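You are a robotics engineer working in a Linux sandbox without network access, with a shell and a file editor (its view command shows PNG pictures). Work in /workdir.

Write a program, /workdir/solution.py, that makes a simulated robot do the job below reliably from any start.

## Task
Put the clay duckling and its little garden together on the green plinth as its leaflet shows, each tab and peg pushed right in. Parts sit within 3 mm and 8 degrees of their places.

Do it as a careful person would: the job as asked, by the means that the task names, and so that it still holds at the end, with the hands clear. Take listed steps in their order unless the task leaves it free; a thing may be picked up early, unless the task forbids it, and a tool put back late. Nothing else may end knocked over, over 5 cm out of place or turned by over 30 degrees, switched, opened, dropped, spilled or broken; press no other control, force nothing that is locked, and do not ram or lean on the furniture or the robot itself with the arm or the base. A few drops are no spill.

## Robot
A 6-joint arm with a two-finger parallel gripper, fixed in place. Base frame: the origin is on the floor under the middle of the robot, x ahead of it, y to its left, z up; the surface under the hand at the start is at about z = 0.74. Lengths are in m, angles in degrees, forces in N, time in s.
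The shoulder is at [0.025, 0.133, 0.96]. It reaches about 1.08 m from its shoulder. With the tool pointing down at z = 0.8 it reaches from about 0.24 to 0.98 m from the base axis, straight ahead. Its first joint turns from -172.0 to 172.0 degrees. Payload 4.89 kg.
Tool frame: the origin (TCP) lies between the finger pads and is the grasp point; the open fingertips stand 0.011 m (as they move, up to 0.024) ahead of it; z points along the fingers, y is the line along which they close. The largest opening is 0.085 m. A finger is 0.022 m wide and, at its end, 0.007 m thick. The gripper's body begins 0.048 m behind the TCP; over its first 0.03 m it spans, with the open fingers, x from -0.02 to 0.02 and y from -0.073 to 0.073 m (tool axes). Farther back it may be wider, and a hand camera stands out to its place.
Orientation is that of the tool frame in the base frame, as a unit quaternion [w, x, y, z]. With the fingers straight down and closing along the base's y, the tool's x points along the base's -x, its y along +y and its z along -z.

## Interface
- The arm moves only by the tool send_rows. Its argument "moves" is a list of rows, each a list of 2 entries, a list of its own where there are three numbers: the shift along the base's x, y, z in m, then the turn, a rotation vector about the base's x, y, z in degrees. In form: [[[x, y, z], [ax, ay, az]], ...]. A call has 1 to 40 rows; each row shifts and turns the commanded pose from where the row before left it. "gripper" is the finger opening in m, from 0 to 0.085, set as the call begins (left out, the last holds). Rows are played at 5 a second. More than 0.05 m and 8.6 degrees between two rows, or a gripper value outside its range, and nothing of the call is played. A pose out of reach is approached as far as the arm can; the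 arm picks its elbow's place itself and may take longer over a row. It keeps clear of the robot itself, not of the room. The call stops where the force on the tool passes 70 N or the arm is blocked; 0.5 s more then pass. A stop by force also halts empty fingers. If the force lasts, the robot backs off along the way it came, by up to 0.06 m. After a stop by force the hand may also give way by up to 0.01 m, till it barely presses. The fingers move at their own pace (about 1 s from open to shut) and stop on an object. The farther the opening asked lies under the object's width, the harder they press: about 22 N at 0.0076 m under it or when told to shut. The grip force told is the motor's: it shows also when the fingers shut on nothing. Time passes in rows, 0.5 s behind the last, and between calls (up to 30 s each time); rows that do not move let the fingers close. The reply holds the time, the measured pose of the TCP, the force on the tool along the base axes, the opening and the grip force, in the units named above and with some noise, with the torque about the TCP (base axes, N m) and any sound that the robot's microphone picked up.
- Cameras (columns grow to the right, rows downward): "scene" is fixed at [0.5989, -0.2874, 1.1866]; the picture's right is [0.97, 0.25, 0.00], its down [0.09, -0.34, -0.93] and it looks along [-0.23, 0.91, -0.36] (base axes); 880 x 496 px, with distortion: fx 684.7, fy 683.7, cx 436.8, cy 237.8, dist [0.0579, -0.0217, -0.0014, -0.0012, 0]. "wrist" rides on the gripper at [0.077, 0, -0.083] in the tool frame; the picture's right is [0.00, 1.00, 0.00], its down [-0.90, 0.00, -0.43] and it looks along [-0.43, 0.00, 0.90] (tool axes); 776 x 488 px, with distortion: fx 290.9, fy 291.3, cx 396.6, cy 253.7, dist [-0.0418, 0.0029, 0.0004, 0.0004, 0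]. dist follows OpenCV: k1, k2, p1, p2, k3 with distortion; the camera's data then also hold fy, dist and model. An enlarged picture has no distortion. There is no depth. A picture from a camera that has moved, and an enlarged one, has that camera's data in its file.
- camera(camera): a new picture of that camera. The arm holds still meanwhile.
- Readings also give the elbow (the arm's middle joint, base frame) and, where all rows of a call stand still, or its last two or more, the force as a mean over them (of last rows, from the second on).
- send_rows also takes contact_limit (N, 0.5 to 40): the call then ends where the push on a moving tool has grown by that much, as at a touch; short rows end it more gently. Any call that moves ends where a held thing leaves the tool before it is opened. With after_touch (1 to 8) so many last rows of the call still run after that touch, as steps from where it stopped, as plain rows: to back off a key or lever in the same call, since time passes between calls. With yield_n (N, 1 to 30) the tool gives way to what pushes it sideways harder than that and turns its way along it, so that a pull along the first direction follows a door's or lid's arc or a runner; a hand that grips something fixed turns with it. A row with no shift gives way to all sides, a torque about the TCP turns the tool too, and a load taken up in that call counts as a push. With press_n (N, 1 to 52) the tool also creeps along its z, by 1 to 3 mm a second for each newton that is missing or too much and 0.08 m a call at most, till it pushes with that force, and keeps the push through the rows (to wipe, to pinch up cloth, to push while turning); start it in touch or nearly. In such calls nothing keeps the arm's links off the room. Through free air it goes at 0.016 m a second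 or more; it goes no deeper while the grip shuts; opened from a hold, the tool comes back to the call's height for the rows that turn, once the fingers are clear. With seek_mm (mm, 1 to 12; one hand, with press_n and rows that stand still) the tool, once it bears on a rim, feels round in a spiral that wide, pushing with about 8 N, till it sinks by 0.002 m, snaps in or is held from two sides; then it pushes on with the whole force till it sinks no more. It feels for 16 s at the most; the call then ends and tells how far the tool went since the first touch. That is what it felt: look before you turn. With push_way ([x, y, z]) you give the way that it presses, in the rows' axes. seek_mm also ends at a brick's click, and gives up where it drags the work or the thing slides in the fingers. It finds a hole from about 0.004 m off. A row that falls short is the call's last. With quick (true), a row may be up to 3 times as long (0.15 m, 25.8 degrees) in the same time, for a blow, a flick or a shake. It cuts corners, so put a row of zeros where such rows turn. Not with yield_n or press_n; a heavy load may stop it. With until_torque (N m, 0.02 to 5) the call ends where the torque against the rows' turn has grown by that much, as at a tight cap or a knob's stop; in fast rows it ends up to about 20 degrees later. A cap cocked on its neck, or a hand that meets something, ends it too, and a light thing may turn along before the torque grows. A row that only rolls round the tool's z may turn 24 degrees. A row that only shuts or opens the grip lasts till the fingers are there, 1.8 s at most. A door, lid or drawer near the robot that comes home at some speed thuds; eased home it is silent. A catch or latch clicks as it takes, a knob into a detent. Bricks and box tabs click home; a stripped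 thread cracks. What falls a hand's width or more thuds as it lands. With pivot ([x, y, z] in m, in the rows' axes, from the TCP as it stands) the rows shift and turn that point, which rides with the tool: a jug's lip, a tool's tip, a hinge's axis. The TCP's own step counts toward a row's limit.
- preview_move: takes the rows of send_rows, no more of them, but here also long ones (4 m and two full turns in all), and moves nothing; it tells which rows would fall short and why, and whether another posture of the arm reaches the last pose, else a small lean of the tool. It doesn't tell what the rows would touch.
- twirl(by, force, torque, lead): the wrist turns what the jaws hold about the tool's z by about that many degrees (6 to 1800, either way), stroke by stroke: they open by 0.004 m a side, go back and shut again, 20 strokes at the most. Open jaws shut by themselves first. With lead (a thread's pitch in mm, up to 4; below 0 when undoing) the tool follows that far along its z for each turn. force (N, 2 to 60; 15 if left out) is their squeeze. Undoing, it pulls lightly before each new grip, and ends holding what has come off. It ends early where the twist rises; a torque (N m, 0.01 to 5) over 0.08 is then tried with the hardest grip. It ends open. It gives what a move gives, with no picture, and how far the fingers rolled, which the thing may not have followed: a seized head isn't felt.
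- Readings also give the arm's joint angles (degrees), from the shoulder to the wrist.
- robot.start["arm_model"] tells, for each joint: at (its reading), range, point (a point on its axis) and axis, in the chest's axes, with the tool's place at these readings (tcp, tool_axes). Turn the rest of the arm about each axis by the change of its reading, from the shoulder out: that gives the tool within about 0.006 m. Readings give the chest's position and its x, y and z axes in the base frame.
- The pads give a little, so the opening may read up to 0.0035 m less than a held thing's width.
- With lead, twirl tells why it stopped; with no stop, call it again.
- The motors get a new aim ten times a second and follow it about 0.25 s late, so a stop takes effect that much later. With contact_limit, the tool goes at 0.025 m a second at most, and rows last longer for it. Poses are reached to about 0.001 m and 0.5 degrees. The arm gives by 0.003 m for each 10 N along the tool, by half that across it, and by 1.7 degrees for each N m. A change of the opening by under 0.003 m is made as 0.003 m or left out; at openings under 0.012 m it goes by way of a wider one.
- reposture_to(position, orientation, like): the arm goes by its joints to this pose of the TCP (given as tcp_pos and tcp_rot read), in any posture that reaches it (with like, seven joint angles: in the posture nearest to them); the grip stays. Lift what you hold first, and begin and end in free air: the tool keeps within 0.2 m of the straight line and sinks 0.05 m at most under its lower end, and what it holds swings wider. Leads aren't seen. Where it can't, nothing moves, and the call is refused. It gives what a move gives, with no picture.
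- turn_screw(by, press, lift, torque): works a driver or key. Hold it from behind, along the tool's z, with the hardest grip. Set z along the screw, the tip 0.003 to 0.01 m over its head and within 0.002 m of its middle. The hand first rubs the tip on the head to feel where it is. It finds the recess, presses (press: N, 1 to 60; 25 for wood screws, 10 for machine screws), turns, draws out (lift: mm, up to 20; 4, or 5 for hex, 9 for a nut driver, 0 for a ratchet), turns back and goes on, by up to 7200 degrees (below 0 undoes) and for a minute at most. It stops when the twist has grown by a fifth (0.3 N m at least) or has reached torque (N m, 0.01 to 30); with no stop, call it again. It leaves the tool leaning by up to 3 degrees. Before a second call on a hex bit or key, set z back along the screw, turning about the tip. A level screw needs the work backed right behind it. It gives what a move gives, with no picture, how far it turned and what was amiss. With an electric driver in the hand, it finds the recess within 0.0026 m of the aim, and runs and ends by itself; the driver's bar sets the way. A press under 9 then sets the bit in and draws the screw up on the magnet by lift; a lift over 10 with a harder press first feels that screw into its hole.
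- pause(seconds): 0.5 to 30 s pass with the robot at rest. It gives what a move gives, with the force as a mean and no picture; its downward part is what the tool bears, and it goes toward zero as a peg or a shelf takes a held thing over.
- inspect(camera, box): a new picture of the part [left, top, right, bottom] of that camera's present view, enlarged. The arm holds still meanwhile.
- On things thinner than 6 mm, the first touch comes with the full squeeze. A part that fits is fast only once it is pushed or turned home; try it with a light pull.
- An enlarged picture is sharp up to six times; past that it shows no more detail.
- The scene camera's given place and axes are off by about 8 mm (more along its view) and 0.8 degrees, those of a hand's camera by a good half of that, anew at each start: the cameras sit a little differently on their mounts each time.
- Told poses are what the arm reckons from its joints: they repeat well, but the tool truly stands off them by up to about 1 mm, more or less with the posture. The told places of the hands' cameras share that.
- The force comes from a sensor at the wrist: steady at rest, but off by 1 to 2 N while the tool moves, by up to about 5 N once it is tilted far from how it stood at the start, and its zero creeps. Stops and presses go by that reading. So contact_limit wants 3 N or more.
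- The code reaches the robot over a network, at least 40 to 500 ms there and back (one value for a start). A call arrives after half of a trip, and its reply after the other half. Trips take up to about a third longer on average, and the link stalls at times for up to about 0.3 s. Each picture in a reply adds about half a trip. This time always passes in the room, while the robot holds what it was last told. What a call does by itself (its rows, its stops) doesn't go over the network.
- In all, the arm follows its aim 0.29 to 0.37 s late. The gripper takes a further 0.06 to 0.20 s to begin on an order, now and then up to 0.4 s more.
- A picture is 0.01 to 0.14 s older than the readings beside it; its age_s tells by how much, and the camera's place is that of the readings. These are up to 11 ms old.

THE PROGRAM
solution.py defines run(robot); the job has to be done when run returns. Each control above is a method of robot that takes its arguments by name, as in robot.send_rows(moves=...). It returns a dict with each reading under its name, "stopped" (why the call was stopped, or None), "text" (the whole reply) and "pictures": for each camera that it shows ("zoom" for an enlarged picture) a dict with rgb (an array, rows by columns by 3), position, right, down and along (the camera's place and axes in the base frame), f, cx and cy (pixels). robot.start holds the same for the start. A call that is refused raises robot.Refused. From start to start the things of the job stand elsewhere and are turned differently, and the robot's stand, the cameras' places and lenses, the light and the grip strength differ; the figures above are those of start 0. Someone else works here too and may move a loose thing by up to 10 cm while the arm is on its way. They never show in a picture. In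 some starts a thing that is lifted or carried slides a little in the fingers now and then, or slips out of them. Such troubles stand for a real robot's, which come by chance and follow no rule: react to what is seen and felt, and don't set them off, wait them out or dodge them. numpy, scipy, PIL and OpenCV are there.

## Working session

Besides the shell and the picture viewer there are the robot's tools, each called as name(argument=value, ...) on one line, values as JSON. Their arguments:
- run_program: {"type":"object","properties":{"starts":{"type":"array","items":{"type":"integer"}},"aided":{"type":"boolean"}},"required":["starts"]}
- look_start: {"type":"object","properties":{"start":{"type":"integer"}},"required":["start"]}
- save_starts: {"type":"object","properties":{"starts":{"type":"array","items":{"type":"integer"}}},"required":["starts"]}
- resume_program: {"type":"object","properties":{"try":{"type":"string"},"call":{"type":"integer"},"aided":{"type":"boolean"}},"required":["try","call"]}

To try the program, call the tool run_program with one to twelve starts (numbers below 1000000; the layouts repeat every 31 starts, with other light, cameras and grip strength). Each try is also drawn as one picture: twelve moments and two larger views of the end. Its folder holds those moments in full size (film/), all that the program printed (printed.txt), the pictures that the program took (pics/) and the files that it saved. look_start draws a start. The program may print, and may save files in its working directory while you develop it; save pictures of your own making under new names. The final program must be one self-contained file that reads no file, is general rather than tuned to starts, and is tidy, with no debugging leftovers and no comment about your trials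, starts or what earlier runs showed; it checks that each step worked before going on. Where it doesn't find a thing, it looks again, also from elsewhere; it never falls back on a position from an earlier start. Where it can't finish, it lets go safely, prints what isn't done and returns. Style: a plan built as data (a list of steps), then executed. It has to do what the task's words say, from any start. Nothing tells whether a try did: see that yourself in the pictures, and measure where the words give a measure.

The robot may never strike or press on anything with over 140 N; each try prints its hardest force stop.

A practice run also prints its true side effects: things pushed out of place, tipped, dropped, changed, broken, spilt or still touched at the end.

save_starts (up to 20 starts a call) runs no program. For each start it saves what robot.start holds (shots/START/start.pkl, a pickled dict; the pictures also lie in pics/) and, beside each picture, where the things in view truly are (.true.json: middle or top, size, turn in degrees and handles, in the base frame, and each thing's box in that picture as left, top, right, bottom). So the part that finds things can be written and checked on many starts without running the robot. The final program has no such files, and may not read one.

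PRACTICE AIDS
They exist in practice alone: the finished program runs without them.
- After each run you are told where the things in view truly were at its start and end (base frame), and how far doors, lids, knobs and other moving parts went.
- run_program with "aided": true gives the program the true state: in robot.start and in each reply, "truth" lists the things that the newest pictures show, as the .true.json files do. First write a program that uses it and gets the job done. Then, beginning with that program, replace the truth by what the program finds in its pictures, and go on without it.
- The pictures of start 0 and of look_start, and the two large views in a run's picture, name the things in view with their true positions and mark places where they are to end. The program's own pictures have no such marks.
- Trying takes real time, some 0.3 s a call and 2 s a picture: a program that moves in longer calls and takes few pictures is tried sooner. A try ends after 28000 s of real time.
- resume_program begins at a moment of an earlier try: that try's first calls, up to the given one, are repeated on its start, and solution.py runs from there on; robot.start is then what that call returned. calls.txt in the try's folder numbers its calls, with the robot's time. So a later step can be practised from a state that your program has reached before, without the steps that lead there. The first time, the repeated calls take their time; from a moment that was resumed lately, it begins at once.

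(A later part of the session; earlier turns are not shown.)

```bash
cd /workdir && cat src/j_grasp.py src/g_room.py src/f_kin.py
```

```text
# ---------------------------------------------------------------- choosing a grip

# The tool's pose in the part's frame, the width gripped, how much wider the fingers come, the part's goal,
# the whole cost, and the share of it that is for the pick-up.
Grasp = namedtuple('Grasp', 'pose width slack goal cost risk')
PAD, STANDOFF, HOVER, APPROACH = 11 * MM, 35 * MM, 7 * MM, 20 * MM
SQUEEZE, LETTING_GO = 11 * MM, 4.5 * MM


def short_of(value, enough, scale):
    return (np.maximum(enough - value, 0) / scale) ** 2


def pinches(thing, points, rough=False):
    """Tool poses in the part's frame that pinch these points across level lines or its own axis; widths and costs.

    A rough pinch closes over the part's middle, however askew the points are that it meets.
    """
    ring, down = heading(np.arange(0, 360, 7.5)), -thing.pose[2, :3]
    axes = ring if abs(down[2]) > 0.996 else np.vstack([ring, ring @ thing.pose[:3, :3]])
    reach = axes @ points.T
    weights = [np.exp((side - side.max(1)[:, None]) / (0.3 * MM)) for side in (-reach, reach)]
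    contacts = np.stack([w @ points / w.sum(1)[:, None] for w in weights], 1)
    skew = np.degrees(np.arccos(np.clip((unit(contacts[:, 1] - contacts[:, 0]) * axes).sum(1), -1, 1)))
    wobble = (skew / 14) ** 2 if rough else np.where(skew < 20, (skew / 12) ** 2 + (skew / 13) ** 4, np.inf)
    if rough:
        middle = thing.part.shape.middle
        contacts = middle + ((contacts - middle) * axes[:, None]).sum(2, keepdims=True) * axes[:, None]
    usable = np.flatnonzero((wobble < np.inf) & (abs(axes @ down) < 0.6))
    k, lean, across, deep = map(np.ravel, np.meshgrid(usable, np.radians(np.arange(-67.5, 68, 7.5)),
                                                      np.array([-7.6, -6.4, -4, 0, 4, 6.4, 7.6]) * MM,
                                                      np.array([1.6, 2.4, 3.2, 4.3, 6, 10]) * MM))
    y, width, middle = axes[k], np.ptp(reach, axis=1)[k], contacts[k].mean(1)
    level = unit(np.cross(y, down))
    z = np.cos(lean)[:, None] * np.cross(level, y) + np.sin(lean)[:, None] * level
    x, half = np.cross(y, z), contacts[k, 1] - middle
    ahead = deep + abs((half * z).sum(1))
    margins = np.array([deep, PAD - abs(across) - abs((half * x).sum(1))])
    cost = short_of(margins, 6 * MM, 1.8 * MM).sum(0) + wobble[k] * (1 + short_of(margins, 4 * MM, 1.5 * MM).sum(0))
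    cost += (y @ down / 0.25) ** 2 + 10 * abs(across)
    firm = (margins[1] > 2 * MM) & (margins.sum(0) > 6 * MM)
    origins = middle + z * (ahead - fingertip(width))[:, None] - x * across[:, None]
    return frames(y[firm], z[firm], origins[firm]), width[firm], cost[firm]


def makeshifts(thing):
    """Pinches that only serve to move the part: by its stem, or anyhow over its middle."""
    kinds = [pinches(thing, stem) for stem in thing.part.stems] + [pinches(thing, thing.part.shape.points, True)]
    G, width, cost = map(np.concatenate, zip(*kinds))
    return G, width, cost + 3


def misgivings(G, part, spurned):
    """The cost of pinches for being like those that went wrong before."""
    cost = np.zeros(len(G))
    for old in spurned:
        unlike = np.inf
        for S in part.turns @ old:
            turned = 2 - abs(G[:, :3, 1] @ S[:3, 1]) - G[:, :3, 2] @ S[:3, 2]
            unlike = np.minimum(unlike, turned / 0.2 + ((G[:, :3, 3] - S[:3, 3]) ** 2).sum(1) / (12 * MM) ** 2)
        cost += 3 * np.exp(-unlike)
    return cost


def awkwardness(T):
    """The cost of tool poses for their lean and for joints near their ends."""
    spare = spare_range(joints_for(T))
    return np.where(spare > 3, 1.2 * (1 + T[:, 2, 2]) + short_of(spare, 15, 8), np.inf)


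def tightness(gap):
    return np.where(gap > 0.4 * MM, short_of(gap, 3.5 * MM, 2 * MM), np.inf)


def picks(thing, pinched, obstacles, spurned=()):
    """Those of the pinches that can take the thing from where it lies: poses, widths, slacks and costs."""
    G, width, cost = pinched
    T = thing.pose @ G
    rows = np.flatnonzero(hand_bottom(T, width) > obstacles.level)
    G, T, width = G[rows], T[rows], width[rows]
    cost = cost[rows] + np.maximum(awkwardness(T), awkwardness(T @ shift(-STANDOFF * Z)))
    tight = np.full((2, len(T)), np.inf)
    slacks = np.array([4.5, 9]) * MM
    own = Obstacles(0, [], [moved(np.pad(thing.part.spots[0][:150], ((0, 0), (0, 1))), thing.pose)])
    rows = np.flatnonzero(cost < np.inf)
    for k, slack in enumerate(slacks):
        tight[k, rows] = tightness(obstacles.gap(T[rows], width[rows], slack, STANDOFF)) + 0.7 * (k == 0)
        rows = rows[tight[k, rows] < np.inf]
    cost = cost + tight.min(0) + misgivings(G, thing.part, spurned)
    rows = np.flatnonzero(cost < np.inf)
    rows = rows[own.gap(T[rows], width[rows], 0, STANDOFF) > -0.8 * MM]
    return G[rows], width[rows], slacks[tight.argmin(0)[rows]], cost[rows]


def best_grasp(picked, goals, surcharges, depth, obstacles, allowance=0.0):
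    """The cheapest of the picks for putting the part at one of the goals, coming from so far out along its z."""
    G, width, slack, cost = picked
    best, surcharges = Grasp(None, 0, 0, None, np.inf, 0), np.broadcast_to(surcharges, len(goals))
    kinds = np.unique(goals[:, 2].round(5), axis=0, return_inverse=True)[1]
    for alike in sorted((np.flatnonzero(kinds == k) for k in set(kinds)), key=lambda j: surcharges[j].min()):
        if not len(G) or surcharges[alike].min() + cost.min() > best.cost:
            break
        low = tightness(hand_bottom(goals[alike[0]] @ G, width, LETTING_GO) - obstacles.level + allowance)
        usable = np.flatnonzero(cost + low + surcharges[alike].min() < best.cost)
        bounds = np.array([(cost + low)[usable] + surcharges[j] + awkwardness(goals[j] @ G[usable]) for j in alike])
        order = np.argsort(bounds, axis=None)[:min((bounds < best.cost).sum(), 40000)]
        for start in range(0, len(order), 400):
            j, k = np.unravel_index(order[start:start + 400], bounds.shape)
            total, j, k = bounds[j, k], alike[j], usable[k]
            if total[0] + 0.1 > best.cost:
                break
            total += tightness(obstacles.gap(goals[j] @ G[k], width[k], LETTING_GO, STANDOFF) + allowance) - low[k]
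            free = total < np.inf
            before, farther = ((goals[j] @ shift((depth + way) * Z) @ G[k])[free] for way in (HOVER, APPROACH))
            total[free] += tightness(obstacles.gap(before, width[k][free]) + allowance - 1.5 * MM)
            total[free] += 0.3 * awkwardness(farther)
            if total.min() < best.cost:
                j, k = j[total.argmin()], k[total.argmin()]
                best = Grasp(G[k], width[k], slack[k], goals[j], total.min(), cost[k])
    return None if best.pose is None else best


def raking_pose(thing, way, obstacles, chance):
    """The tool's pose that sets the shut fingertips far back on the part to draw it that way, and its cost."""
    points, ahead = apply(thing.pose, thing.part.spots[0]), unit(way)
    crest = np.average(points, 0, np.exp((points[:, 2] - TABLE) / MM))
    rear = ((crest - points) @ ahead).max() + 4 * MM
    lean, azimuth, spin, short = map(np.ravel, np.meshgrid(np.radians([1, 15, 27, 33, 39, 46, 53]), range(0, 360, 15),
                                                           range(0, 360, 90), np.arange(0, rear + 6 * MM, MM)))
    z = heading(azimuth) * np.sin(lean)[:, None] - np.outer(np.cos(lean), Z)
    T = frames(heading(azimuth + spin), z, 0 * z)
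    edge = fingertip(0) * z - np.einsum('nij,nj->ni', T[:, :3, :2], np.sign(T[:, 2, :2].round(3)) * [PAD, 7 * MM])
    T[:, :3, 3] = [*crest[:2], max(crest[2] - 6 * MM, TABLE + 4 * MM)] - np.outer(rear - short, ahead) - edge
    cost = short / (1.5 * MM) + awkwardness(T) + chance.random(len(T))
    for share in (0, 0.5, 1):
        free = cost < np.inf
        cost[free] += tightness(obstacles.gap(shift(share * way) @ T[free], 0)) / 2
    return T[cost.argmin()], cost.min()


# ---------------------------------------------------------------- what stands in the way

BRUSH = 1.3 * MM  # flat tops count as lower by this, since the fingertips may brush them


def box_gap(points, low, high):
    """How far points lie outside a box (negative inside)."""
    x, y, z = (np.maximum(low[..., k] - points[..., k], points[..., k] - high[..., k]) for k in range(3))
    outside = np.sqrt(np.maximum(x, 0) ** 2 + np.maximum(y, 0) ** 2 + np.maximum(z, 0) ** 2)
    return outside + np.minimum(np.maximum(np.maximum(x, y), z), 0)


def moved(balls, T):
    centres = apply(T, balls[:, :3])
    return np.concatenate([centres, np.broadcast_to(balls[:, 3:], (*centres.shape[:-1], 1))], -1)


def rim(T, low, high, spacing):
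    """Balls of no size along the upper and the upright edges of a box."""
    top = np.array([[low[0], low[1], high[2]], [high[0], low[1], high[2]], high, [low[0], high[1], high[2]]])
    lines = list(zip(top, np.roll(top, 1, 0))) + [(p, [p[0], p[1], low[2]]) for p in top]
    points = np.vstack([np.linspace(a, b, int(np.linalg.norm(b - a) / spacing) + 1, endpoint=False) for a, b in lines])
    return np.c_[apply(T, points), np.zeros(len(points))]


class Obstacles:
    """Boxes (pose, low corner, high corner) and balls above a level, and how far the robot keeps from them."""
    FAR = 25 * MM

    def __init__(self, level, boxes, balls):
        self.level, self.balls = level, np.vstack(balls)
        self.boxes = [(inv(T), low, high) for T, low, high in boxes]

    def near(self, points, reach):
        """The balls that may lie within reach of any of the points."""
        low, high = points.reshape(-1, 3).min(0), points.reshape(-1, 3).max(0)
        return self.balls[box_gap(self.balls[:, :3], low, high) < reach + self.balls[:, 3] + self.FAR]

    def room(self, points):
        """How far points lie from all but the level."""
        gaps = [box_gap(apply(back, points), low, high) for back, low, high in self.boxes]
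        return np.min([*gaps, (cdist(points, self.balls[:, :3]) - self.balls[:, 3]).min(1)], 0)

    def from_boxes(self, points, radii=0):
        gap = np.minimum((points[..., 2] - radii).min(1) - self.level, self.FAR)
        for back, low, high in self.boxes:
            gap = np.minimum(gap, (box_gap(apply(back, points), low, high) - radii).min(1))
        return gap

    def from_balls(self, balls):
        """The least gap for each row of balls."""
        gap = self.from_boxes(balls[..., :3], balls[..., 3])
        for ball in balls.swapaxes(0, 1):
            others = self.near(ball[:, :3], ball[:, 3].max())
            if len(others):
                gap = np.minimum(gap, (cdist(ball[:, :3], others[:, :3]) - others[:, 3]).min(1) - ball[:, 3])
        return gap

    def gap(self, T, opening, slack=0.0, sweep=0.0, held=None, overreach=0.0):
        """The least gap round the robot at each tool pose; negative where it collides or doesn't reach.

        The fingers stand wider by the slack, the hand is swept back along its z, and held balls ride with it.
        """
        opening, q = np.broadcast_to(opening, len(T)), joints_for(T)
        gap = np.where(spare_range(q) > -overreach, hand_bottom(T, opening, slack) - self.level, -1)
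        free = np.flatnonzero(gap > 0)
        for rows in (free[k:k + 300] for k in range(0, len(free), 300)):
            boxes = hand_boxes(opening[rows] + slack, fingertip(opening[rows]))
            boxes[..., 0, 2] -= sweep
            points = apply(T[rows], corners(boxes).reshape(len(rows), -1, 3))
            arm = ARM_BALLS[:, :4] @ posture(q[rows])[1]
            balls = [moved(HAND_BALLS, T[rows]), np.dstack([arm, np.tile(ARM_BALLS[:, 4], (len(rows), 1))])]
            balls += [] if held is None else [moved(held, T[rows])]
            least = np.minimum(self.from_boxes(points), self.from_balls(np.hstack(balls)))
            for k in range(boxes.shape[1]):
                others = self.near(points.reshape(len(rows), 2, -1, 8, 3)[:, :, k], 0)
                if len(others):
                    local = apply(inv(T[rows]), others[:, :3]).astype(np.float32)
                    local[..., 1] = abs(local[..., 1])
                    low, high = boxes[:, k, :, None].astype(np.float32).swapaxes(0, 1)
                    least = np.minimum(least, (box_gap(local, low, high) - others[:, 3]).min(1))
            gap[rows] = least
        return gap


# ---------------------------------------------------------------- the arm's reach

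SHOULDER, EASY_REACH = np.array([0.06, 0, 0.96]), 1.01
UPPER_ARM, FOREARM, SIDE_STEP, WRIST_STEP, HAND = 0.425, 0.392, 0.134, 0.1, 0.242
JOINT_RANGE = np.array([[-160, 160], [-14, 100], [14, 150], [-30, 220], [24, 142], [-170, 170]])
LENS = pose(np.array([[0, -0.9025, -0.4308], [1, 0, 0], [0, -0.4308, 0.9025]]), [0.077, 0, -0.083])


def joints_for(T):
    """The six joint angles (degrees) for tool poses, elbow up; not a number where out of reach."""
    R = T[..., :3, :3]
    w = T[..., :3, 3] - HAND * R[..., 2] - SHOULDER
    radius = np.maximum(np.hypot(w[..., 0], w[..., 1]), 0.2)
    pan = np.arctan2(w[..., 1], w[..., 0]) - np.arcsin(SIDE_STEP / radius)
    out = np.stack([np.cos(pan), np.sin(pan), 0 * pan], -1)
    pitch = np.arctan2(-(R[..., 2] * out).sum(-1), -R[..., 2, 2])
    swing = np.arccos(np.clip((R[..., 2] * np.cross(Z, out)).sum(-1), -1, 1))
    step = out * np.cos(pitch)[..., None] - Z * np.sin(pitch)[..., None]
    roll = np.arctan2((R[..., 1] * step).sum(-1), -(R[..., 0] * step).sum(-1))
    w = w - WRIST_STEP * step
    far, high = (w * out).sum(-1), w[..., 2]
    bend = (far ** 2 + high ** 2 - UPPER_ARM ** 2 - FOREARM ** 2) / (2 * UPPER_ARM * FOREARM)
    elbow = np.arccos(np.where(abs(bend) < 1, bend, np.nan))
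    lift = np.arctan2(far, high) - np.arctan2(FOREARM * np.sin(elbow), UPPER_ARM + FOREARM * bend)
    return np.degrees(np.stack([pan, lift, elbow, lift + elbow - pitch, swing, roll], -1))


def past_mast(q):
    """By how much the first joint keeps the arm off the robot's own mast, which it clears better if bowed (degrees)."""
    return q[..., 0] - np.interp(q[..., 1], (26, 39, 46, 52, 60), (-107, -114, -120, -127, -140))


def spare_range(q):
    """The least distance of any joint from the end of its range or from the mast (degrees); negative if past it."""
    spare = np.minimum(q - JOINT_RANGE[:, 0], JOINT_RANGE[:, 1] - q).min(-1)
    return np.nan_to_num(np.minimum(spare, past_mast(q)), nan=-99)


def round_mast(T, spare=2.5):
    """The tool's pose, swung about the first joint just so far that the arm clears the mast."""
    lacking = spare - past_mast(joints_for(T))
    return turn(Z, lacking, SHOULDER) @ T if lacking > 0 else T


def posture(q):
    """For rows of joint angles: the tool's poses, and the arm as chains of points from the elbow out."""
    _, lift, elbow, wrist, swing, roll = np.radians(q).T[:, :, None]
    out = heading(q[:, 0])
    side, pitch = np.cross(Z, out), lift + elbow - wrist
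    step = out * np.cos(pitch) - Z * np.sin(pitch)
    z = side * np.cos(swing) - np.sin(swing) * (out * np.sin(pitch) + Z * np.cos(pitch))
    x = -step * np.cos(roll) - np.cross(z, step) * np.sin(roll)
    chain = np.cumsum(np.stack([SHOULDER + UPPER_ARM * (out * np.sin(lift) + Z * np.cos(lift)),
                                FOREARM * (out * np.sin(lift + elbow) + Z * np.cos(lift + elbow)),
                                SIDE_STEP * side, WRIST_STEP * step], 1), axis=1)
    return frames(np.cross(z, x), z, chain[:, -1] + HAND * z), chain


def fingertip(opening):
    """How far the fingertips stand ahead of the tool's origin."""
    return np.sqrt(0.0575 ** 2 - (opening / 2 - 0.0057) ** 2) - 0.033


def hand_boxes(opening, tip):
    """The hand's half on the +y side as boxes (low and high corners) in the tool frame, for each opening."""
    fixed = np.array([[[-11, 0, -38], [11, 7, 0]], [[-8, 0, -40], [8, 12.5, -8]], [[-16, 0, -62], [16, 26, -37]],
                      [[-21, -3, -70], [21, 36, -50]], [[-22, 0, -95], [22, 52, -62]], [[-22, 0, -70], [22, 22, -46]],
                      [[-61, 0, -128], [-32, 21, -78]], [[-22, 0, -105], [22, 67, -72]]]) * MM
    sideways, ahead = np.array([[1, 1, 1, 1, 0.55, 0, 0, 0.2], [1, 1, 1, 1, 0, 0, 0, 0]])[:, :, None, None]
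    boxes = fixed + np.multiply.outer(opening / 2, sideways * Y) + np.multiply.outer(tip, ahead * Z)
    boxes[..., 4:, 0, 1] = 0
    return boxes


def corners(boxes):
    """The corners of the boxes and of their mirror images on the -y side."""
    ends = np.array(list(itertools.product((0, 1), repeat=3)))
    points = boxes[..., ends, [0, 1, 2]]
    return np.concatenate([points, points * [1, -1, 1]], axis=-3)


# (x, y, z, radius) in the tool frame: the camera and its bracket, then the wrist
HAND_BALLS = np.array([[83, 0, -96, 27], [52, 0, -112, 15], [0, 0, -118, 47], [0, 0, -145, 48], [0, 0, -180, 54],
                       [0, 0, -212, 58]]) * MM


def hand_bottom(T, opening, slack=0.0):
    """The height of the hand's lowest point at each tool pose."""
    up = T[:, 2, :3].copy()
    up[:, 1] = -abs(up[:, 1])
    lows = np.empty(len(T))
    for rows in np.array_split(np.arange(len(T)), len(T) // 4000 + 1):
        boxes = hand_boxes(opening[rows] + slack, fingertip(opening[rows]))
        lows[rows] = (boxes * up[rows, None, None]).min(2).sum(-1).min(1)
    return T[:, 2, 3] + np.minimum(lows, (up @ HAND_BALLS[:, :3].T - HAND_BALLS[:, 3]).min(1))


# (weights of the chain's four points, radius)
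ARM_BALLS = np.array([[1, 0, 0, 0, 0.09], [0.7, 0.3, 0, 0, 0.07], [0.45, 0.55, 0, 0, 0.065], [0.22, 0.78, 0, 0, 0.06],
                      [0, 1.1, -0.1, 0, 0.075], [0, 0.5, 0.5, 0, 0.06], [0, 0, 1, 0, 0.078], [0, 0, 0.5, 0.5, 0.06],
                      [0, 0, 0, 1, 0.078]])
```

```bash
cd /workdir && cat src/h_arm.py; cat dev/harness.py dev/main.py dev/rr.py dev/show.py /tmp/c.py /tmp/d3.py
```

```text
# ---------------------------------------------------------------- moving the arm

class Setback(Exception):
    """Something didn't go as planned; the step is begun anew."""


def straight(A, B, stride):
    """The poses along a straight line from A to B, without A."""
    turning = rotvec(B[:3, :3] @ A[:3, :3].T)
    count = int(max(np.linalg.norm((B - A)[:3, 3]) / stride, np.degrees(np.linalg.norm(turning)) / 7.5) + 0.999)
    return [pose(Rotation.from_rotvec(turning * t).as_matrix() @ A[:3, :3], (A + t * (B - A))[:3, 3])
            for t in np.linspace(0, 1, max(count, 1) + 1)[1:]]


def divided(A, path, stride):
    """The path from A on, with more poses where its steps are too long."""
    return [T for a, b in zip([A] + path, path) for T in straight(a, b, stride)]


def swung(A, B):
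    """The poses from A to B, without A, with all joints turning evenly."""
    ends = joints_for(np.array([A, B]))
    fine = posture(np.linspace(*ends, 60))[0]
    turning = Rotation.from_matrix(fine[1:, :3, :3] @ fine[:-1, :3, :3].swapaxes(1, 2)).magnitude()
    effort = np.maximum(np.linalg.norm(np.diff(fine[:, :3, 3], axis=0), axis=1) / 0.04, np.degrees(turning) / 7.4)
    shares = np.interp(np.linspace(0, effort.sum(), int(effort.sum()) + 2), np.r_[0, np.cumsum(effort)],
                       np.linspace(0, 1, 60))
    return list(posture(ends[0] + np.outer(shares, ends[1] - ends[0]))[0][1:-1]) + [B]


def route(A, B, obstacles, hub, opening, held=None):
    """A path from A to B that keeps clear of the obstacles: up and toward the hub, across, and down."""
    def via(T, height, pull):
        at = T[:3, 3] + pull * (hub - T[:3, 3]) * [1, 1, 0]
        return round_mast(pose(T[:3, :3], [at[0], at[1], max(at[2], obstacles.level + height)]))

    if np.isnan(joints_for(B)).any():
        return None
    overreach = 2 + max(-spare_range(joints_for(np.array([A, B]))).min(), 0)
    ends = obstacles.gap(np.array([A, B]), opening, held=held, overreach=overreach)
    best, choice = -6 * MM, None
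    options = sorted(itertools.product((0.11, 0.15, 0.19, 0.24, 0.31), (0, 0.15, 0.4, 0.9), (0, 0.15, 0.4, 0.9)),
                     key=lambda o: o[0] + 0.2 * (o[1] + o[2]))
    for height, pull_out, pull_in in options:
        first, second = via(A, height, pull_out), via(B, height, pull_in)
        if spare_range(joints_for(np.array([first, second]))).min() < max(1.9 - overreach, -90):
            continue
        path = straight(A, first, 0.025) + swung(first, second) + [second] + straight(second, B, 0.025)
        path = divided(A, [round_mast(T) for T in path[:-1]] + [B], 0.042)
        poses = np.array(divided(A, path, 0.014))
        from_ends = cdist(poses[:, :3, 3], [A[:3, 3], B[:3, 3]])
        needed = np.minimum(14 * MM, (ends + 0.1 * from_ends).min(1) - 1.5 * MM)
        gaps = obstacles.gap(poses, opening, held=held, overreach=overreach)
        low = (poses[:, 2, 3] < obstacles.level + 0.085) & (from_ends.min(1) > 0.09)
        spare = (gaps - needed).min() - 4 * MM * low.any()
        if spare >= 0:
            return path
        if spare > best and gaps.min() > min(ends.min() - MM, 2 * MM):
            best, choice = spare, path
    return choice


class Arm:
    """Plays paths on the robot.  The aim is the pose last commanded, the pose the one last read,
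    and the tare the force that was read in free air.
    """

    def __init__(self, robot):
        self.robot = robot
        self.read(robot.start)
        self.aim, self.tare = self.pose, self.force

    def read(self, reply):
        self.pose = pose(Rotation.from_quat(np.roll(reply['tcp_rot'], -1)).as_matrix(), reply['tcp_pos'])
        self.force, self.opening = np.array(reply.get('mean force', reply['force'])), reply['opening']
        self.joints = np.delete(reply['joint angles'], 2)

    def unfold(self):
        """Brings the arm into the posture that its moves are planned for, if it stands in another."""
        if abs(self.joints - joints_for(self.pose)).max() < 10:
            return
        for spare, rise in itertools.product((8, 20, 35), (0.06, 0.12, 0)):
            T = round_mast(shift(rise * Z) @ self.pose, spare)
            with suppress(self.robot.Refused):
                self.read(self.robot.reposture_to(
                    position=T[:3, 3].tolist(), like=np.insert(joints_for(T), 2, 0).tolist(),
                    orientation=np.roll(Rotation.from_matrix(T[:3, :3]).as_quat(), 1).tolist()))
                self.aim = self.pose
                return
        raise Setback('the arm cannot be unfolded')

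    def play(self, path, touching=False, **options):
        """Follows the poses and comes to rest.  A contact limit ends it at a touch; any other stop is a setback."""
        path = [self.aim] + list(path) + [path[-1]] * 2
        rows = [[(b - a)[:3, 3].tolist(), np.degrees(rotvec(b[:3, :3] @ a[:3, :3].T)).tolist()]
                for a, b in zip(path, path[1:])]
        for k in range(0, len(rows), 40):
            reply = self.robot.send_rows(moves=rows[k:k + 40], **options)
            self.read(reply)
            stop = reply['stopped'] or ('out of reach' if 'out of reach' in reply['text'] else None)
            if stop:
                self.aim = self.pose
                if 'contact_limit' in options and 'as much as was asked' in stop:
                    return
                raise Setback(f"the arm was stopped ({stop.split(';')[0]})")
        self.aim = path[-1]
        if not touching:
            error = rotvec(self.pose @ inv(self.aim))
            self.aim = pose(Rotation.from_rotvec(0.3 * error).as_matrix() @ self.aim[:3, :3],
                            (0.7 * self.aim + 0.3 * self.pose)[:3, 3])

    def line(self, T, stride=0.02, **options):
        self.play(straight(self.aim, T, stride), **options)

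    def move_by(self, way, stride=0.02, **options):
        self.line(shift(way) @ self.aim, stride, **options)

    def grip(self, opening):
        self.read(self.robot.send_rows(moves=[[[0, 0, 0], [0, 0, 0]]], gripper=float(np.clip(opening, 0, 0.085))))

    def feel(self, direction, way, limit, stride=1.5 * MM):
        """Moves in short steps, yielding sideways, till the push reaches the limit (N); tells how far it went."""
        start, gone = self.pose[:3, 3], 0
        for _ in range(int(3 * way / stride) + 6):
            force = self.force - self.tare
            push, gone = -force @ direction, (self.pose[:3, 3] - start) @ direction
            side = force + push * direction
            if gone > way - 0.2 * MM or (push > limit and np.linalg.norm(side) < 0.4 * push):
                break
            ahead = min(stride, way - gone, max(limit + 1.5 - push, 0) * 0.3 * MM) * (np.linalg.norm(side) < 3)
            self.move_by(ahead * direction + 0.12 * MM * side, touching=True)
        return gone


# ================================================================ development harness (not part of the final program)
import pickle as _pk, builtins as _b, traceback as _tb, time as _time
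_log = open('log.txt', 'w', buffering=1)
def say(*a): _b.print(*a, file=_log)
np.set_printoptions(precision=2, suppress=True, linewidth=200)
class Rec:
    def __init__(s, robot):
        s.r, s.f, s.n, s.t, s.truth = robot, open('rec.pkl', 'wb'), 0, 0, robot.start.get('truth')
        s.wall = {}
        s.start, s.Refused = robot.start, robot.Refused
        s.put('start', {}, dict(robot.start))
    def put(s, *x): _pk.dump(x, s.f); s.f.flush()
    def __getattr__(s, name):
        def call(**k):
            t0 = _time.time(); r = getattr(s.r, name)(**k); s.wall[name] = s.wall.get(name, 0) + _time.time() - t0; s.n += 1; s.t = r.get('t', s.t); s.truth = r.get('truth', s.truth); s.put(name, k, dict(r)); return r
        return call
def state(w):
    d = lambda t: None if t is None else (t.part.name, t.pose, t.score)
    return dict(mat=d(w.mat), leaflet=d(w.leaflet), plinth=d(w.plinth), held=d(w.held), blocks=[d(t) for t in w.blocks], built=[d(t) for t in w.built],
                loose=[d(t) for t in w.loose], mounts=dict(w.mounts), gains=copy.deepcopy(w.gains), tool=w.arm.pose, opening=w.arm.opening)


# ---- dev: logging wrappers, checkpoints, resume (config in /workdir/dev/cfg.py)
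import os as _os
CFG = {}
exec(open('/workdir/dev/cfg.py').read(), CFG)
_P = {p.name: p for p in LOOSE_PARTS + BLOCKS + [PLINTH, MAT, LEAFLET]}
def dump(w):
    d = lambda t: None if t is None else (t.part.name, t.pose, t.score, t.near)
    s = {k: d(getattr(w, k)) for k in ('mat', 'leaflet', 'plinth', 'held')}
    s.update({k: [d(t) for t in getattr(w, k)] for k in ('blocks', 'loose')})
    s['done'] = {k: d(t) for k, t in w.done.items()}; s['grasp'] = w.grasp and tuple(w.grasp)
    s['plain'] = copy.deepcopy({k: v for k, v in vars(w).items() if k not in s and k not in ('robot', 'arm')})
    s['arm'] = {k: v for k, v in vars(w.arm).items() if k != 'robot'}
    return s
def undump(w, s):
    def mk(d):
        if d is None: return None
        t = Thing(_P[d[0]], d[1]); t.score, t.near = d[2:]; return t
    for k in ('mat', 'leaflet', 'plinth', 'held'): setattr(w, k, mk(s[k]))
    for k in ('blocks', 'loose'): setattr(w, k, [mk(d) for d in s[k]])
    w.done = {k: mk(d) for k, d in s['done'].items()} if 'done' in s else {st.name: mk(d) for st, d in zip(PLAN, s['built'])}
    w.grasp = s.get('grasp') and Grasp(*(s['grasp'] + (0,))[:6])
    vars(w).update(copy.deepcopy(s['plain'])); vars(w.arm).update(s['arm'])
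def vs_truth(w, t):
    c = [x for x in (w.robot.truth or []) if np.linalg.norm(t.middle - x['centre']) < .03 and t.part.name in x['name'] and not (t.part.name == 'hat' and 'bobble' in x['name'])]
    s = f"{t.part.name} s{t.score:.2f} t{angle(t.pose[:3, 2], Z):.1f} y{bearing(t.pose[:3, 0]):.1f}" + (f" r{np.degrees(np.arcsin(t.pose[2, 0])):.0f}" if t.part is WING else '')
    if c:
        x = min(c, key=lambda x: np.linalg.norm(t.middle - x['centre'])); s += f" [e{((t.middle - x['centre']) * 1000).round(1)} t{x.get('tilt')} y{x.get('yaw')}]"
    return s
def wrap(cls, name, after=None, before=None):
    if not hasattr(cls, name): return
    f = getattr(cls, name)
    def g(self, *a, **k):
        t0 = _time.process_time(); b = before(self, *a, **k) if before else None
        r = f(self, *a, **k)
        if after:
            m = after(self, r, b, *a, **k)
            if m: say(f"#{self.robot.n} t{self.robot.t:.0f} {name} ({_time.process_time() - t0:.1f}s) {m}")
        return r
    setattr(cls, name, g)
def _ck(w, step=None):
    n = step.name if step else 'end'; w.robot.put('state', n, (w.robot.n, dump(w))); say(f"#{w.robot.n} t{w.robot.t:.0f} == attempt {n}")
def _hd(A, B):
    return f"d{(B[:3, 3] - A[:3, 3]) * 1000} r{np.degrees(rotvec(B @ inv(A)))}"
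def _g(t, g):
    return 'None' if g is None else f"{t.part.name} cost {g.cost:.1f}/{g.risk:.1f} w{g.width * 1000:.1f} lean {angle((t.pose @ g.pose)[:3, 2], -Z):.0f}>{angle((g.goal @ g.pose)[:3, 2], -Z):.0f} goal z{g.goal[2, 3]:.3f} t{angle(g.goal[:3, 2], Z):.0f} y{g.pose[:3, 1]}"
wrap(Builder, 'regain', before=_ck)
wrap(Builder, 'survey', lambda w, r, b, *a: w.robot.put('state', 'survey', (w.robot.n, dump(w))) or '; '.join(vs_truth(w, t) for t in [w.plinth] + w.loose))
wrap(Builder, 'find', lambda w, r, b, *a: w.robot.put('state', 'found', (w.robot.n, dump(w))) or vs_truth(w, r))
wrap(Builder, 'grasp_for', lambda w, g, b, t, *a: _g(t, g))
wrap(Builder, 'stroke_for', lambda w, r, b, t: 'None' if r is None else f'{t.part.name} way{r[1] * 1000} z{r[0][:3, 2]} y{r[0][:3, 1]} at{apply(inv(w.mat.pose), t.middle) * 1000}')
wrap(Builder, 'as_held', lambda w, g, b, *a: 'None' if g is None else f"cost {g.cost:.1f}")
wrap(Builder, 'take', lambda w, r, b, *a: f"opening {w.arm.opening * 1000:.1f}")
wrap(Builder, 'see_hold', lambda w, r, b, *a, **k: f'{r} ' + vs_truth(w, w.held) + ' ' + _hd(b, w.hold), lambda w, *a, **k: w.hold)
wrap(Builder, 'read_socket', lambda w, r, b, *a, **k: vs_truth(w, w.carried()))
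wrap(Builder, 'follow', lambda w, r, b, f, *a, **k: f'{r} ' + vs_truth(w, f) + ' ' + _hd(b, f.pose), lambda w, f, *a, **k: f.pose)
wrap(Builder, 'compare', lambda w, r, b, st, t, *a: vs_truth(w, t) + ' | ' + vs_truth(w, w.host(st)) + ' err %.1f %.1f %.1f' % tuple(np.array(w.seat_error(st, t)) * [1000, 1000, 1]))
wrap(Builder, 'lay_down', lambda w, r, b, *a: vs_truth(w, w.loose[-1]))
wrap(Builder, 'review', before=lambda w: say(f'#{w.robot.n} t{w.robot.t:.0f} == attempt review'))
def _f0(a, d, *x, **k): a.trace = (d, a.pose[:3, 3], [])
def _f1(a, r, b, *x, **k):
    tr = a.trace[2]; a.trace = None; return f"gone {r * 1000:.1f}/{x[1] * 1000:.1f}: " + ' '.join(tr)
wrap(Arm, 'feel', _f1, _f0)
def _play(a, r, b, *x, **k):
    tr = getattr(a, 'trace', None)
    if tr:
        f = a.force - a.tare; p = -f @ tr[0]; tr[2].append(f"{(a.pose[:3, 3] - tr[1]) @ tr[0] * 1000:.1f}:{p:.1f}/{np.linalg.norm(f + p * tr[0]):.1f}")
wrap(Arm, 'play', _play)
def print(*a): say('PRINT', *a)
_run, _init = run, Builder.__init__
def run(robot):
    r = Rec(robot); saved = None
    if CFG.get('resume'):
        d, n = CFG['resume']
        with open(f'/workdir/runs/{d}/rec.pkl', 'rb') as f:
            while True:
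                x = _pk.load(f)
                if x[0] == 'start': r.start = x[2]; r.put(*x)
                if x[0] == 'state' and x[2][0] == n: saved = x[2][1]; r.n = n; break
    def init(w, robot):
        _init(w, robot)
        if saved: undump(w, saved)
    Builder.__init__ = init
    if CFG.get('only'): PLAN[:] = [s for s in PLAN if s.name in CFG['only']]
    try:
        if CFG.get('patch'): exec(CFG['patch'], globals())
        _run(r)
        say('END ok')
    except Exception:
        say(_tb.format_exc())
    say('time', r.t, 'wall', r.wall, 'cpu', _time.process_time(), 'rss', __import__('resource').getrusage(0).ru_maxrss // 1000)
# offline access to a recorded run: R=Run('012_start0'); w=R.at(n) builder with the state of the last checkpoint <= n, arm as at call n; R.view(w,n)
import sys,time,json; sys.path.insert(0,'/workdir/dev')
from tools import *
import mock
g=loadall(); globals().update(g); np.set_printoptions(precision=2,suppress=True,linewidth=200)
_m=open('/workdir/dev/main.py').read(); exec(_m[_m.index('_P = '):_m.index('def vs_truth')])
class Run:
    def __init__(s,d,pics=True):
        s.calls={}; s.states=[]; n=0; first=True
        for r in records(d):
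            if r[0]=='start': s.start=r[2]; continue
            if r[0]=='state':
                s.states.append((r[2][0],r[1],r[2][1]))
                if first: n=r[2][0]
                continue
            n+=1; first=False
            if not pics: r[2].pop('pictures',None)
            s.calls[n]=r
    def at(s,n):
        m=mock.Mock(0); m.start=s.start; w=Builder(m); undump(w,([x for x in s.states if x[0]<=n] or s.states[:1])[-1][2]); s.arm(w,n); return w
    def arm(s,w,n):
        k=[k for k in s.calls if k<=n and 'tcp_pos' in s.calls[k][2]]
        if k: w.arm.read(s.calls[max(k)][2]); w.arm.aim=w.arm.pose
    def view(s,w,n):
        s.arm(w,n); cam=s.calls[n][1]['camera']; keep=w.robot.__dict__.get('inspect'); w.robot.inspect=lambda **k:s.calls[n][2]
        return w.picture(cam)
    def truth(s,n): return s.calls[n][2].get('truth')
# show.py RUN a b : calls a..b of a run, pictures to /tmp/a.png
import sys; sys.path.insert(0,'/workdir/dev')
from tools import *
import numpy as np,cv2
d,a,b=sys.argv[1],int(sys.argv[2]),int(sys.argv[3]); n=0; ims=[]; first=True
for r in records(d):
    if r[0]=='state' and first and isinstance(r[2],tuple): n=r[2][0]
    if r[0] in('start','state'): continue
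    n+=1; first=False
    if a<=n<=b:
        x=r[2]
        if r[0]=='inspect':
            im=np.ascontiguousarray(x['pictures']['zoom']['rgb'][:,:,::-1]); im=((im/255)**.7*255).astype(np.uint8); cv2.putText(im,str(n),(5,25),0,.9,(0,255,255),2); ims.append(im)
        elif '-q' not in sys.argv:
            m=np.array(r[1]['moves']); print(n,x['t'],len(m),(m[:,0].sum(0)*1000).round(1),{k:v for k,v in r[1].items() if k!='moves'},'pos',x['tcp_pos'],'F',x.get('mean force',x['force']),'T',x['wrist_torque'],'op',x['opening'],x['finger_force'],x['stopped'] or '',[l for l in x['text'].split('\n') if 'sound' in l or 'hear' in l] or '')
if ims: montage(ims,'/tmp/a.png',2 if len(ims)<5 else 3,(776,488) if len(ims)<5 else (620,390))
import sys; sys.path.insert(0,'/workdir/dev')
from rr import *
R=Run(sys.argv[1],False)
for n in range(int(sys.argv[2]),int(sys.argv[3])+1):
    name,k,r=R.calls[n]
    if name!='send_rows': print(n,name); continue
    m=np.array(k['moves']); print(n,len(m),m.sum(0)[0]*1000,m.sum(0)[1],{a:b for a,b in k.items() if a!='moves'},'pos',np.array(r['tcp_pos'])*1000,'F',r['force'],'T',r['wrist_torque'],'op',r['opening'],r['finger_force'],r['stopped'], r.get('sound'))
    if r['stopped']: print(r['text'])
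exec(open('/tmp/q.py').read().split("if __name__")[0])
R=Run('020_start39',False); st=PLAN[1]
for n in (102,224):
    w=R.at(n); t=max([t for t in w.loose if t.part is st.part],key=lambda t:np.hypot(*(t.middle-SHOULDER)[:2]))
    t0=time.time(); x,G,sk=w.choose(t,st); print(desc(x,G),sk is not None,time.time()-t0)
```

```bash
cd /workdir && cat /tmp/q.py | head -30; cat dev/lg.py; python3 dev/lg.py 030_start26 'wing' '' 200 | head -70
```

```text
import sys,resource; sys.path.insert(0,'/workdir/dev')
from rr import *
def desc(x,G):
    if G is None: return None
    return f"{x.part.name} cost {G.cost:.1f}/{G.risk:.1f} w{G.width*1000:.0f} lean {angle((x.pose@G.pose)[:3,2],-Z):.0f}>{angle((G.goal@G.pose)[:3,2],-Z):.0f} goal t{angle(G.goal[:3,2],Z):.0f} low {(lowest(Thing(x.part,G.goal))-TABLE)*1000:.0f} spare {(hand_bottom((x.pose@G.pose)[None],np.array([G.width]),G.slack)[0]-TABLE)*1000:.1f} y{G.pose[:3,1]}"
if __name__=='__main__':
  for d in sys.argv[1].split(','):
    R=Run(d,False); w=R.at([s for s in R.states if s[2]['plinth']][0][0]); del R; print('==',d,len(w.loose))
    for t in w.loose: t.near=True
    for st in PLAN:
        c=sorted([t for t in w.loose if t.part is st.part and t.score>.3],key=lambda t:np.linalg.norm(t.middle-w.goals(st)[0][:3,3]))
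        if c:
            x=c[0]; t0=time.time()
            try: y,G,sk=w.choose(x,st)
            except Setback: y,G=x,None
            if G is None or y is not x or G.cost>float(sys.argv[2]): print(st.name,round(angle(x.pose[:3,2],Z)),'r%.0f'%np.degrees(np.arcsin(x.pose[2,0])),(apply(inv(w.mat.pose),x.middle)*1000).round(),'OTHER' if y is not x else '',desc(y,G),round(time.time()-t0,1),flush=True)
            w.loose.remove(x)
        else: print(st.name,'MISSING')
        b=Thing(st.part,w.goals(st)[0]); b.near=True; w.done[st.name]=b
  print('rss',resource.getrusage(0).ru_maxrss//1000)
# lg.py RUN[,RUN] step-regex [line-regex] [width] [max attempts]
import sys,re
w=int(sys.argv[4]) if len(sys.argv)>4 else 210; mx=int(sys.argv[5]) if len(sys.argv)>5 else 99
for d in sys.argv[1].split(','):
    on=False; k=0; print('-----',d)
    for l in open(f'/workdir/runs/{d}/log.txt'):
        if '== attempt' in l:
            on=bool(re.search(sys.argv[2],l.split('attempt')[1])); k+=on
        if on and k<=mx and re.search(sys.argv[3] if len(sys.argv)>3 and sys.argv[3] else r'^(?!.*(as_held|follow))',l):
            l=re.sub(r' \(\d+\.\ds\)| t\d+(?= )| sd\[.*|; the commanded.*','',l.rstrip()); l=re.sub(r'\s+',' ',l).replace('[ ','[').replace(' ]',']'); print(l[:w])
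----- 030_start26
#364 == attempt right wing
#368 find wing s0.85 t83.3 y77.6 r17 [e[-0.2 0.3 0.1] y78.0]
#368 grasp_for wing cost 17.3/5.6 w22.3 lean 2>21 goal z0.756 y[-0.97 0.26 0.]
#377 feel gone 2.5/3.3: 1.1:-0.1/0.3 2.1:0.1/0.2 2.1:0.0/0.2 2.5:1.4/0.2
#379 take opening 21.5
#381 see_hold True wing s0.80 t83.5 y77.5 r18 [e[-0.6 -0.3 0.7] y78.0] d[0.35 -0.35 -0.14] r[0.24 -0.17 0.05]
PRINT right wing: the arm was stopped (stopped in row 5: the held thing left the tool)
#382 == attempt right wing
#395 survey plinth s0.88 t0.0 y-47.2 [e[-0.4 0.8 -0.3] y-47.0]; head s0.83 t0.6 y-123.2 [e[-0.7 0.6 0.2] y-124.0]; wing s0.79 t82.5 y47.0 r18 [e[0.1 0.7 0.1] y47.0]; tail s0.31 t75.6 y-111.0; hat s0.6
#399 find wing s0.83 t83.4 y46.7 r17 [e[-0.5 -0.1 -0.4] y47.0]
#399 grasp_for wing cost 18.1/6.4 w43.8 lean 15>13 goal z0.761 y[-0.39 0.01 0.92]
#406 feel gone 2.7/2.8: 1.1:0.2/0.2 1.7:0.2/0.2 2.7:0.3/0.2
PRINT right wing: the fingers missed the wing
#409 == attempt right wing
#414 find wing s0.85 t83.4 y55.4 r17 [e[-1.3 -0.3 -0.3] y55.0]
#414 grasp_for wing cost 19.6/7.2 w44.9 lean 0>22 goal z0.761 y[0.29 0.03 -0.96]
#424 feel gone 4.0/3.9: 1.0:0.6/0.1 1.0:0.6/0.1 2.0:0.6/0.0 1.9:0.7/0.0 2.9:0.8/0.2 4.0:0.8/0.1
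#426 take opening 43.9
#428 see_hold True wing s0.70 t82.2 y56.6 r18 [e[-0.3 0.3 1.] y57.0] d[0.5 -0.01 0.51] r[0.99 -1.11 -0.81]
#439 feel gone 5.7/6.0: 1.1:0.5/0.3 2.1:0.5/0.3 2.1:0.5/0.4 3.0:0.5/0.5 3.0:0.5/0.5 4.0:0.5/0.5 5.0:0.5/0.5 5.0:0.5/0.5 5.7:1.6/0.6
#441 lay_down wing s0.70 t101.9 y38.0 r6 [e[7.9 2.1 6.9] y39.0]
#441 == attempt right wing
#445 find wing s0.71 t101.8 y38.6 r5 [e[-0.5 0.7 0.2] y39.0]
#445 grasp_for wing cost 5.8/5.2 w22.5 lean 60>17 goal z0.790 y[1. -0.09 0.04]
#451 feel gone 0.1/2.5: 0.0:1.0/0.4 0.1:4.4/0.2
#453 take opening 22.4
#455 see_hold True wing s0.53 t101.6 y38.9 r5 [e[-0.3 0.3 -0.2] y39.0] d[0.1 -0.46 -0.01] r[0.18 -0.23 0.09]
#461 see_hold True wing s0.67 t58.8 y43.6 r2 [e[0. -0.5 0.4] y43.0] d[-0.13 0.13 -0.76] r[-1.59 0.11 -1.62]
#461 compare wing s0.65 t58.7 y43.7 r2 [e[0. -0.4 0.5] y43.0] | body s0.60 t1.1 y-47.5 [e[-0.2 0.4 0.1] y-47.0] err 36.3 0.3 2.6
#464 see_hold True wing s0.65 t59.6 y42.2 r-1 [e[-0.2 -0.6 -0.1] y42.0] d[0.08 -0.33 -0.1] r[0.63 0.46 0.64]
#464 compare wing s0.63 t59.3 y42.1 r-1 [e[-0.2 -0.6 -0.1] y42.0] | body s0.56 t1.1 y-47.5 [e[-0.3 0.2 0.1] y-47.0] err 18.5 0.2 1.0
#473 feel gone 9.9/9.5: 1.5:-0.1/0.1 3.6:-0.3/0.3 4.8:-0.4/0.4 6.2:-0.5/0.4 7.1:-0.4/0.3 9.2:-0.3/0.3 9.2:-0.3/0.4 9.9:-0.4/0.4
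#479 feel gone 6.2/10.1: 1.6:-0.5/0.2 3.2:-0.2/0.1 4.6:-0.2/0.6 5.7:-0.3/0.2 6.3:2.6/0.6 6.2:3.7/0.5
#483 compare wing s0.60 t61.6 y40.7 r-1 [e[-0.2 0.5 0.6] y41.0] | body s0.57 t1.0 y-49.4 [e[-0.5 -0.2 0.1] y-49.0] err 0.3 1.2 2.6
#483 == attempt left wing
PRINT left wing: no wing is to be seen
#483 == attempt left wing
#495 survey plinth s0.84 t0.0 y-47.2 [e[-1.1 0.7 0.1] y-47.0]; head s0.80 t0.7 y-123.4 [e[-1.6 0.6 0.7] y-124.0]; wing s0.38 t145.5 y-148.9 r35; hat s0.65 t0.3 y-63.4 [e[-1.2 0.4 1.1] y14.0]; collar s
PRINT left wing: no wing is to be seen
#503 == attempt left wing
#515 survey plinth s0.84 t0.0 y-47.2 [e[-1.1 0.7 0.1] y-47.0]; head s0.79 t0.4 y-123.1 [e[-1.6 0.7 0.6] y-124.0]; head s0.57 t82.2 y41.4; hat s0.64 t0.1 y59.9 [e[-1.3 0.4 1.] y14.0]; collar s0.67 t0.4
PRINT left wing: no wing is to be seen
#524 == attempt left wing
#536 survey plinth s0.84 t0.0 y-47.2 [e[-0.5 0.9 -0.1] y-47.0]; head s0.79 t0.3 y-123.8 [e[-1. 0.7 0.3] y-124.0]; tail s0.42 t75.5 y113.7; hat s0.64 t0.3 y-132.7 [e[-0.6 0.4 0.9] y14.0]; collar s0.71 
PRINT left wing: no wing is to be seen
#544 == attempt left wing
#556 survey plinth s0.84 t0.0 y-47.2 [e[-0.4 0.8 0.1] y-47.0]; head s0.82 t0.8 y-123.2 [e[-1.1 0.6 0.5] y-124.0]; wing s0.30 t76.1 y72.5 r-46 [e[-3. -2.6 -14.4] y130.0]; hat s0.66 t0.3 y79.8 [e[-0.6 0
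PRINT left wing: no wing is to be seen
#564 == attempt left wing
#576 survey plinth s0.84 t0.0 y-47.2 [e[-0.6 0.7 -0.2] y-47.0]; head s0.79 t0.7 y-123.7 [e[-1. 0.4 0.1] y-124.0]; tail s0.41 t75.4 y54.0; hat s0.62 t0.5 y51.9 [e[-0.6 0.1 0.7] y14.0]; collar s0.69 t0.
PRINT left wing: no wing is to be seen
#584 == attempt left wing
#596 survey plinth s0.84 t0.0 y-47.1 [e[-0.4 0.6 -0.4] y-47.0]; head s0.81 t0.7 y-124.0 [e[-0.8 0.3 -0.2] y-124.0]; wing s0.29 t79.9 y58.9 r-52 [e[1.8 -5.4 -15.7] y130.0]; hat s0.60 t0.4 y165.6 [e[-0.
PRINT left wing: no wing is to be seen
#604 == attempt left wing
#616 survey plinth s0.84 t0.0 y-47.2 [e[-0.5 0.8 -0.3] y-47.0]; head s0.81 t0.3 y-123.3 [e[-0.8 0.7 0.6] y-124.0]; wing s0.34 t106.8 y-20.9 r-55; hat s0.60 t0.2 y-36.6 [e[-0.3 0.3 1.1] y14.0]; collar 
PRINT left wing: no wing is to be seen
#624 == attempt left wing
#636 survey plinth s0.84 t0.0 y-47.2 [e[-1.1 0.8 0.2] y-47.0]; head s0.77 t0.6 y-123.4 [e[-1.8 0.6 0.8] y-124.0]; tail s0.34 t75.6 y-107.5; hat s0.62 t0.2 y-81.2 [e[-1.4 0.6 0.9] y14.0]; collar s0.70 
PRINT left wing: no wing is to be seen
#644 == attempt left wing
#656 survey plinth s0.86 t0.0 y-47.2 [e[-0.9 0.7 -0.] y-47.0]; head s0.76 t0.7 y-123.4 [e[-1.5 0.4 0.5] y-124.0]; tail s0.36 t75.3 y54.6; hat s0.59 t0.4 y-87.3 [e[-1.2 0.3 1.4] y14.0]; collar s0.69 t0
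PRINT left wing: no wing is to be seen
#664 == attempt left wing
#676 survey plinth s0.86 t0.0 y-47.2 [e[-1.1 0.8 -0.1] y-47.0]; head s0.77 t0.3 y-123.3 [e[-1.5 0.6 0.2] y-124.0]; tail s0.31 t75.5 y113.3; hat s0.69 t0.7 y-44.6 [e[-0.9 0.3 0.5] y14.0]; collar s0.69 
PRINT left wing: no wing is to be seen
#684 == attempt left wing
#696 survey plinth s0.86 t0.0 y-47.2 [e[-0.9 0.6 0.1] y-47.0]; head s0.78 t0.4 y-123.1 [e[-1.5 0.4 0.8] y-124.0]; tail s0.28 t75.6 y-114.9; hat s0.66 t0.3 y175.4 [e[-1.2 0.4 1.3] y14.0]; collar s0.71 
PRINT left wing: no wing is to be seenException ignored on flushing sys.stdout:
BrokenPipeError: [Errno 32] Broken pipe
```

```bash
cd /workdir && grep -n "PRINT" runs/030_start26/log.txt | head -20; grep -n "survey" runs/030_start26/log.txt | cut -c1-900 | head -5
```

```text
84:PRINT tulip: the arm was stopped (stopped in row 16: the arm was blocked)
172:PRINT right wing: the arm was stopped (stopped in row 5: the held thing left the tool)
179:PRINT right wing: the fingers missed the wing
211:PRINT left wing: no wing is to be seen
214:PRINT left wing: no wing is to be seen
217:PRINT left wing: no wing is to be seen
220:PRINT left wing: no wing is to be seen
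223:PRINT left wing: no wing is to be seen
226:PRINT left wing: no wing is to be seen
229:PRINT left wing: no wing is to be seen
232:PRINT left wing: no wing is to be seen
236:PRINT left wing: no wing is to be seen
239:PRINT left wing: no wing is to be seen
242:PRINT left wing: no wing is to be seen
245:PRINT left wing: no wing is to be seen
248:PRINT left wing: no wing is to be seen
251:PRINT left wing: no wing is to be seen
254:PRINT left wing: no wing is to be seen
257:PRINT left wing: no wing is to be seen
260:PRINT left wing: no wing is to be seen
2:#26 t62 survey (36.7s) plinth s0.84 t0.0 y-47.2 [e[-0.9  0.4 -0.2] t0 y-47.0]; tulip s0.68 t86.2 y134.6 [e[0.1 2.1 1.1] t86 y134.0]; body s0.73 t0.2 y-54.9 [e[-1.  -0.1  0.4] t0 y-55.0]; head s0.79 t0.9 y-123.3 [e[-1.6  0.2  0.4] t0 y-124.0]; wing s0.70 t82.9 y46.8 r18 [e[-0.6  0.3  0.2] t83 y47.0]; wing s0.74 t83.2 y77.9 r18 [e[-0.8  0.5  0.1] t83 y78.0]; tail s0.40 t74.1 y149.7 [e[-1.3 -1.1 -0.1] t76 y150.0]; hat s0.67 t0.4 y157.2 [e[-1.1 -0.2  1.1] t0 y14.0]; toadstool s0.62 t1.1 y65.9 [e[-0.8  0.   1.1] t1 y-85.0]; collar s0.68 t0.6 y-94.6 [e[-0.6  0.3 -0.2] t0 y-94.0]; egg s0.90 t0.3 y-4.4 [e[-1.3  0.   0.8] t0 y-159.0]; beak s0.75 t76.2 y24.6 [e[-0.8  0.5  0.3] t77 y26.0]; foot s0.56 t45.4 y26.8 [e[-1.9  0.  -0.5] t44 y29.0]; foot s0.69 t45.1 y-117.8 [e[-0.2  0.5  0.4] t44 y-118.0]; bobble s0.66 t62.7 y-169.0 [e[-0.2 -3.2  1.6] t0 y-36.0]
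174:#395 t751 survey (13.2s) plinth s0.88 t0.0 y-47.2 [e[-0.4  0.8 -0.3] t0 y-47.0]; head s0.83 t0.6 y-123.2 [e[-0.7  0.6  0.2] t0 y-124.0]; wing s0.79 t82.5 y47.0 r18 [e[0.1 0.7 0.1] t83 y47.0]; tail s0.31 t75.6 y-111.0; hat s0.61 t0.4 y161.3 [e[-0.3  0.3  0.8] t0 y14.0]; collar s0.72 t0.6 y-93.9 [e[0.2 0.8 0.1] t0 y-94.0]; beak s0.70 t76.5 y24.8 [e[-0.2  1.   0. ] t77 y26.0]; bobble s0.66 t62.7 y137.6 [e[-2.3 -2.1  1.4] t0 y-36.0]
213:#495 t945 survey (11.3s) plinth s0.84 t0.0 y-47.2 [e[-1.1  0.7  0.1] t0 y-47.0]; head s0.80 t0.7 y-123.4 [e[-1.6  0.6  0.7] t0 y-124.0]; wing s0.38 t145.5 y-148.9 r35; hat s0.65 t0.3 y-63.4 [e[-1.2  0.4  1.1] t0 y14.0]; collar s0.67 t0.3 y-93.3 [e[-0.8  1.   0.3] t0 y-94.0]; beak s0.76 t76.0 y25.1 [e[-0.9  1.   0.8] t77 y26.0]; bobble s0.70 t62.6 y111.2 [e[-3.7 -0.8  2.1] t0 y-36.0]
216:#515 t1000 survey (9.9s) plinth s0.84 t0.0 y-47.2 [e[-1.1  0.7  0.1] t0 y-47.0]; head s0.79 t0.4 y-123.1 [e[-1.6  0.7  0.6] t0 y-124.0]; head s0.57 t82.2 y41.4; hat s0.64 t0.1 y59.9 [e[-1.3  0.4  1. ] t0 y14.0]; collar s0.67 t0.4 y-94.5 [e[-0.7  0.9  0.1] t0 y-94.0]; beak s0.76 t76.2 y25.4 [e[-1.1  1.   0.5] t77 y26.0]; bobble s0.68 t62.7 y105.7 [e[-4.1 -0.6  1.8] t0 y-36.0]
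219:#536 t1067 survey (16.8s) plinth s0.84 t0.0 y-47.2 [e[-0.5  0.9 -0.1] t0 y-47.0]; head s0.79 t0.3 y-123.8 [e[-1.   0.7  0.3] t0 y-124.0]; tail s0.42 t75.5 y113.7; hat s0.64 t0.3 y-132.7 [e[-0.6  0.4  0.9] t0 y14.0]; collar s0.71 t0.3 y-93.2 [e[-0.1  0.8  0.3] t0 y-94.0]; beak s0.73 t76.6 y24.5 [e[-0.4  0.9  0.1] t77 y26.0]; bobble s0.65 t62.7 y-160.6 [e[ 0.6 -2.7  1.9] t0 y-36.0]
```

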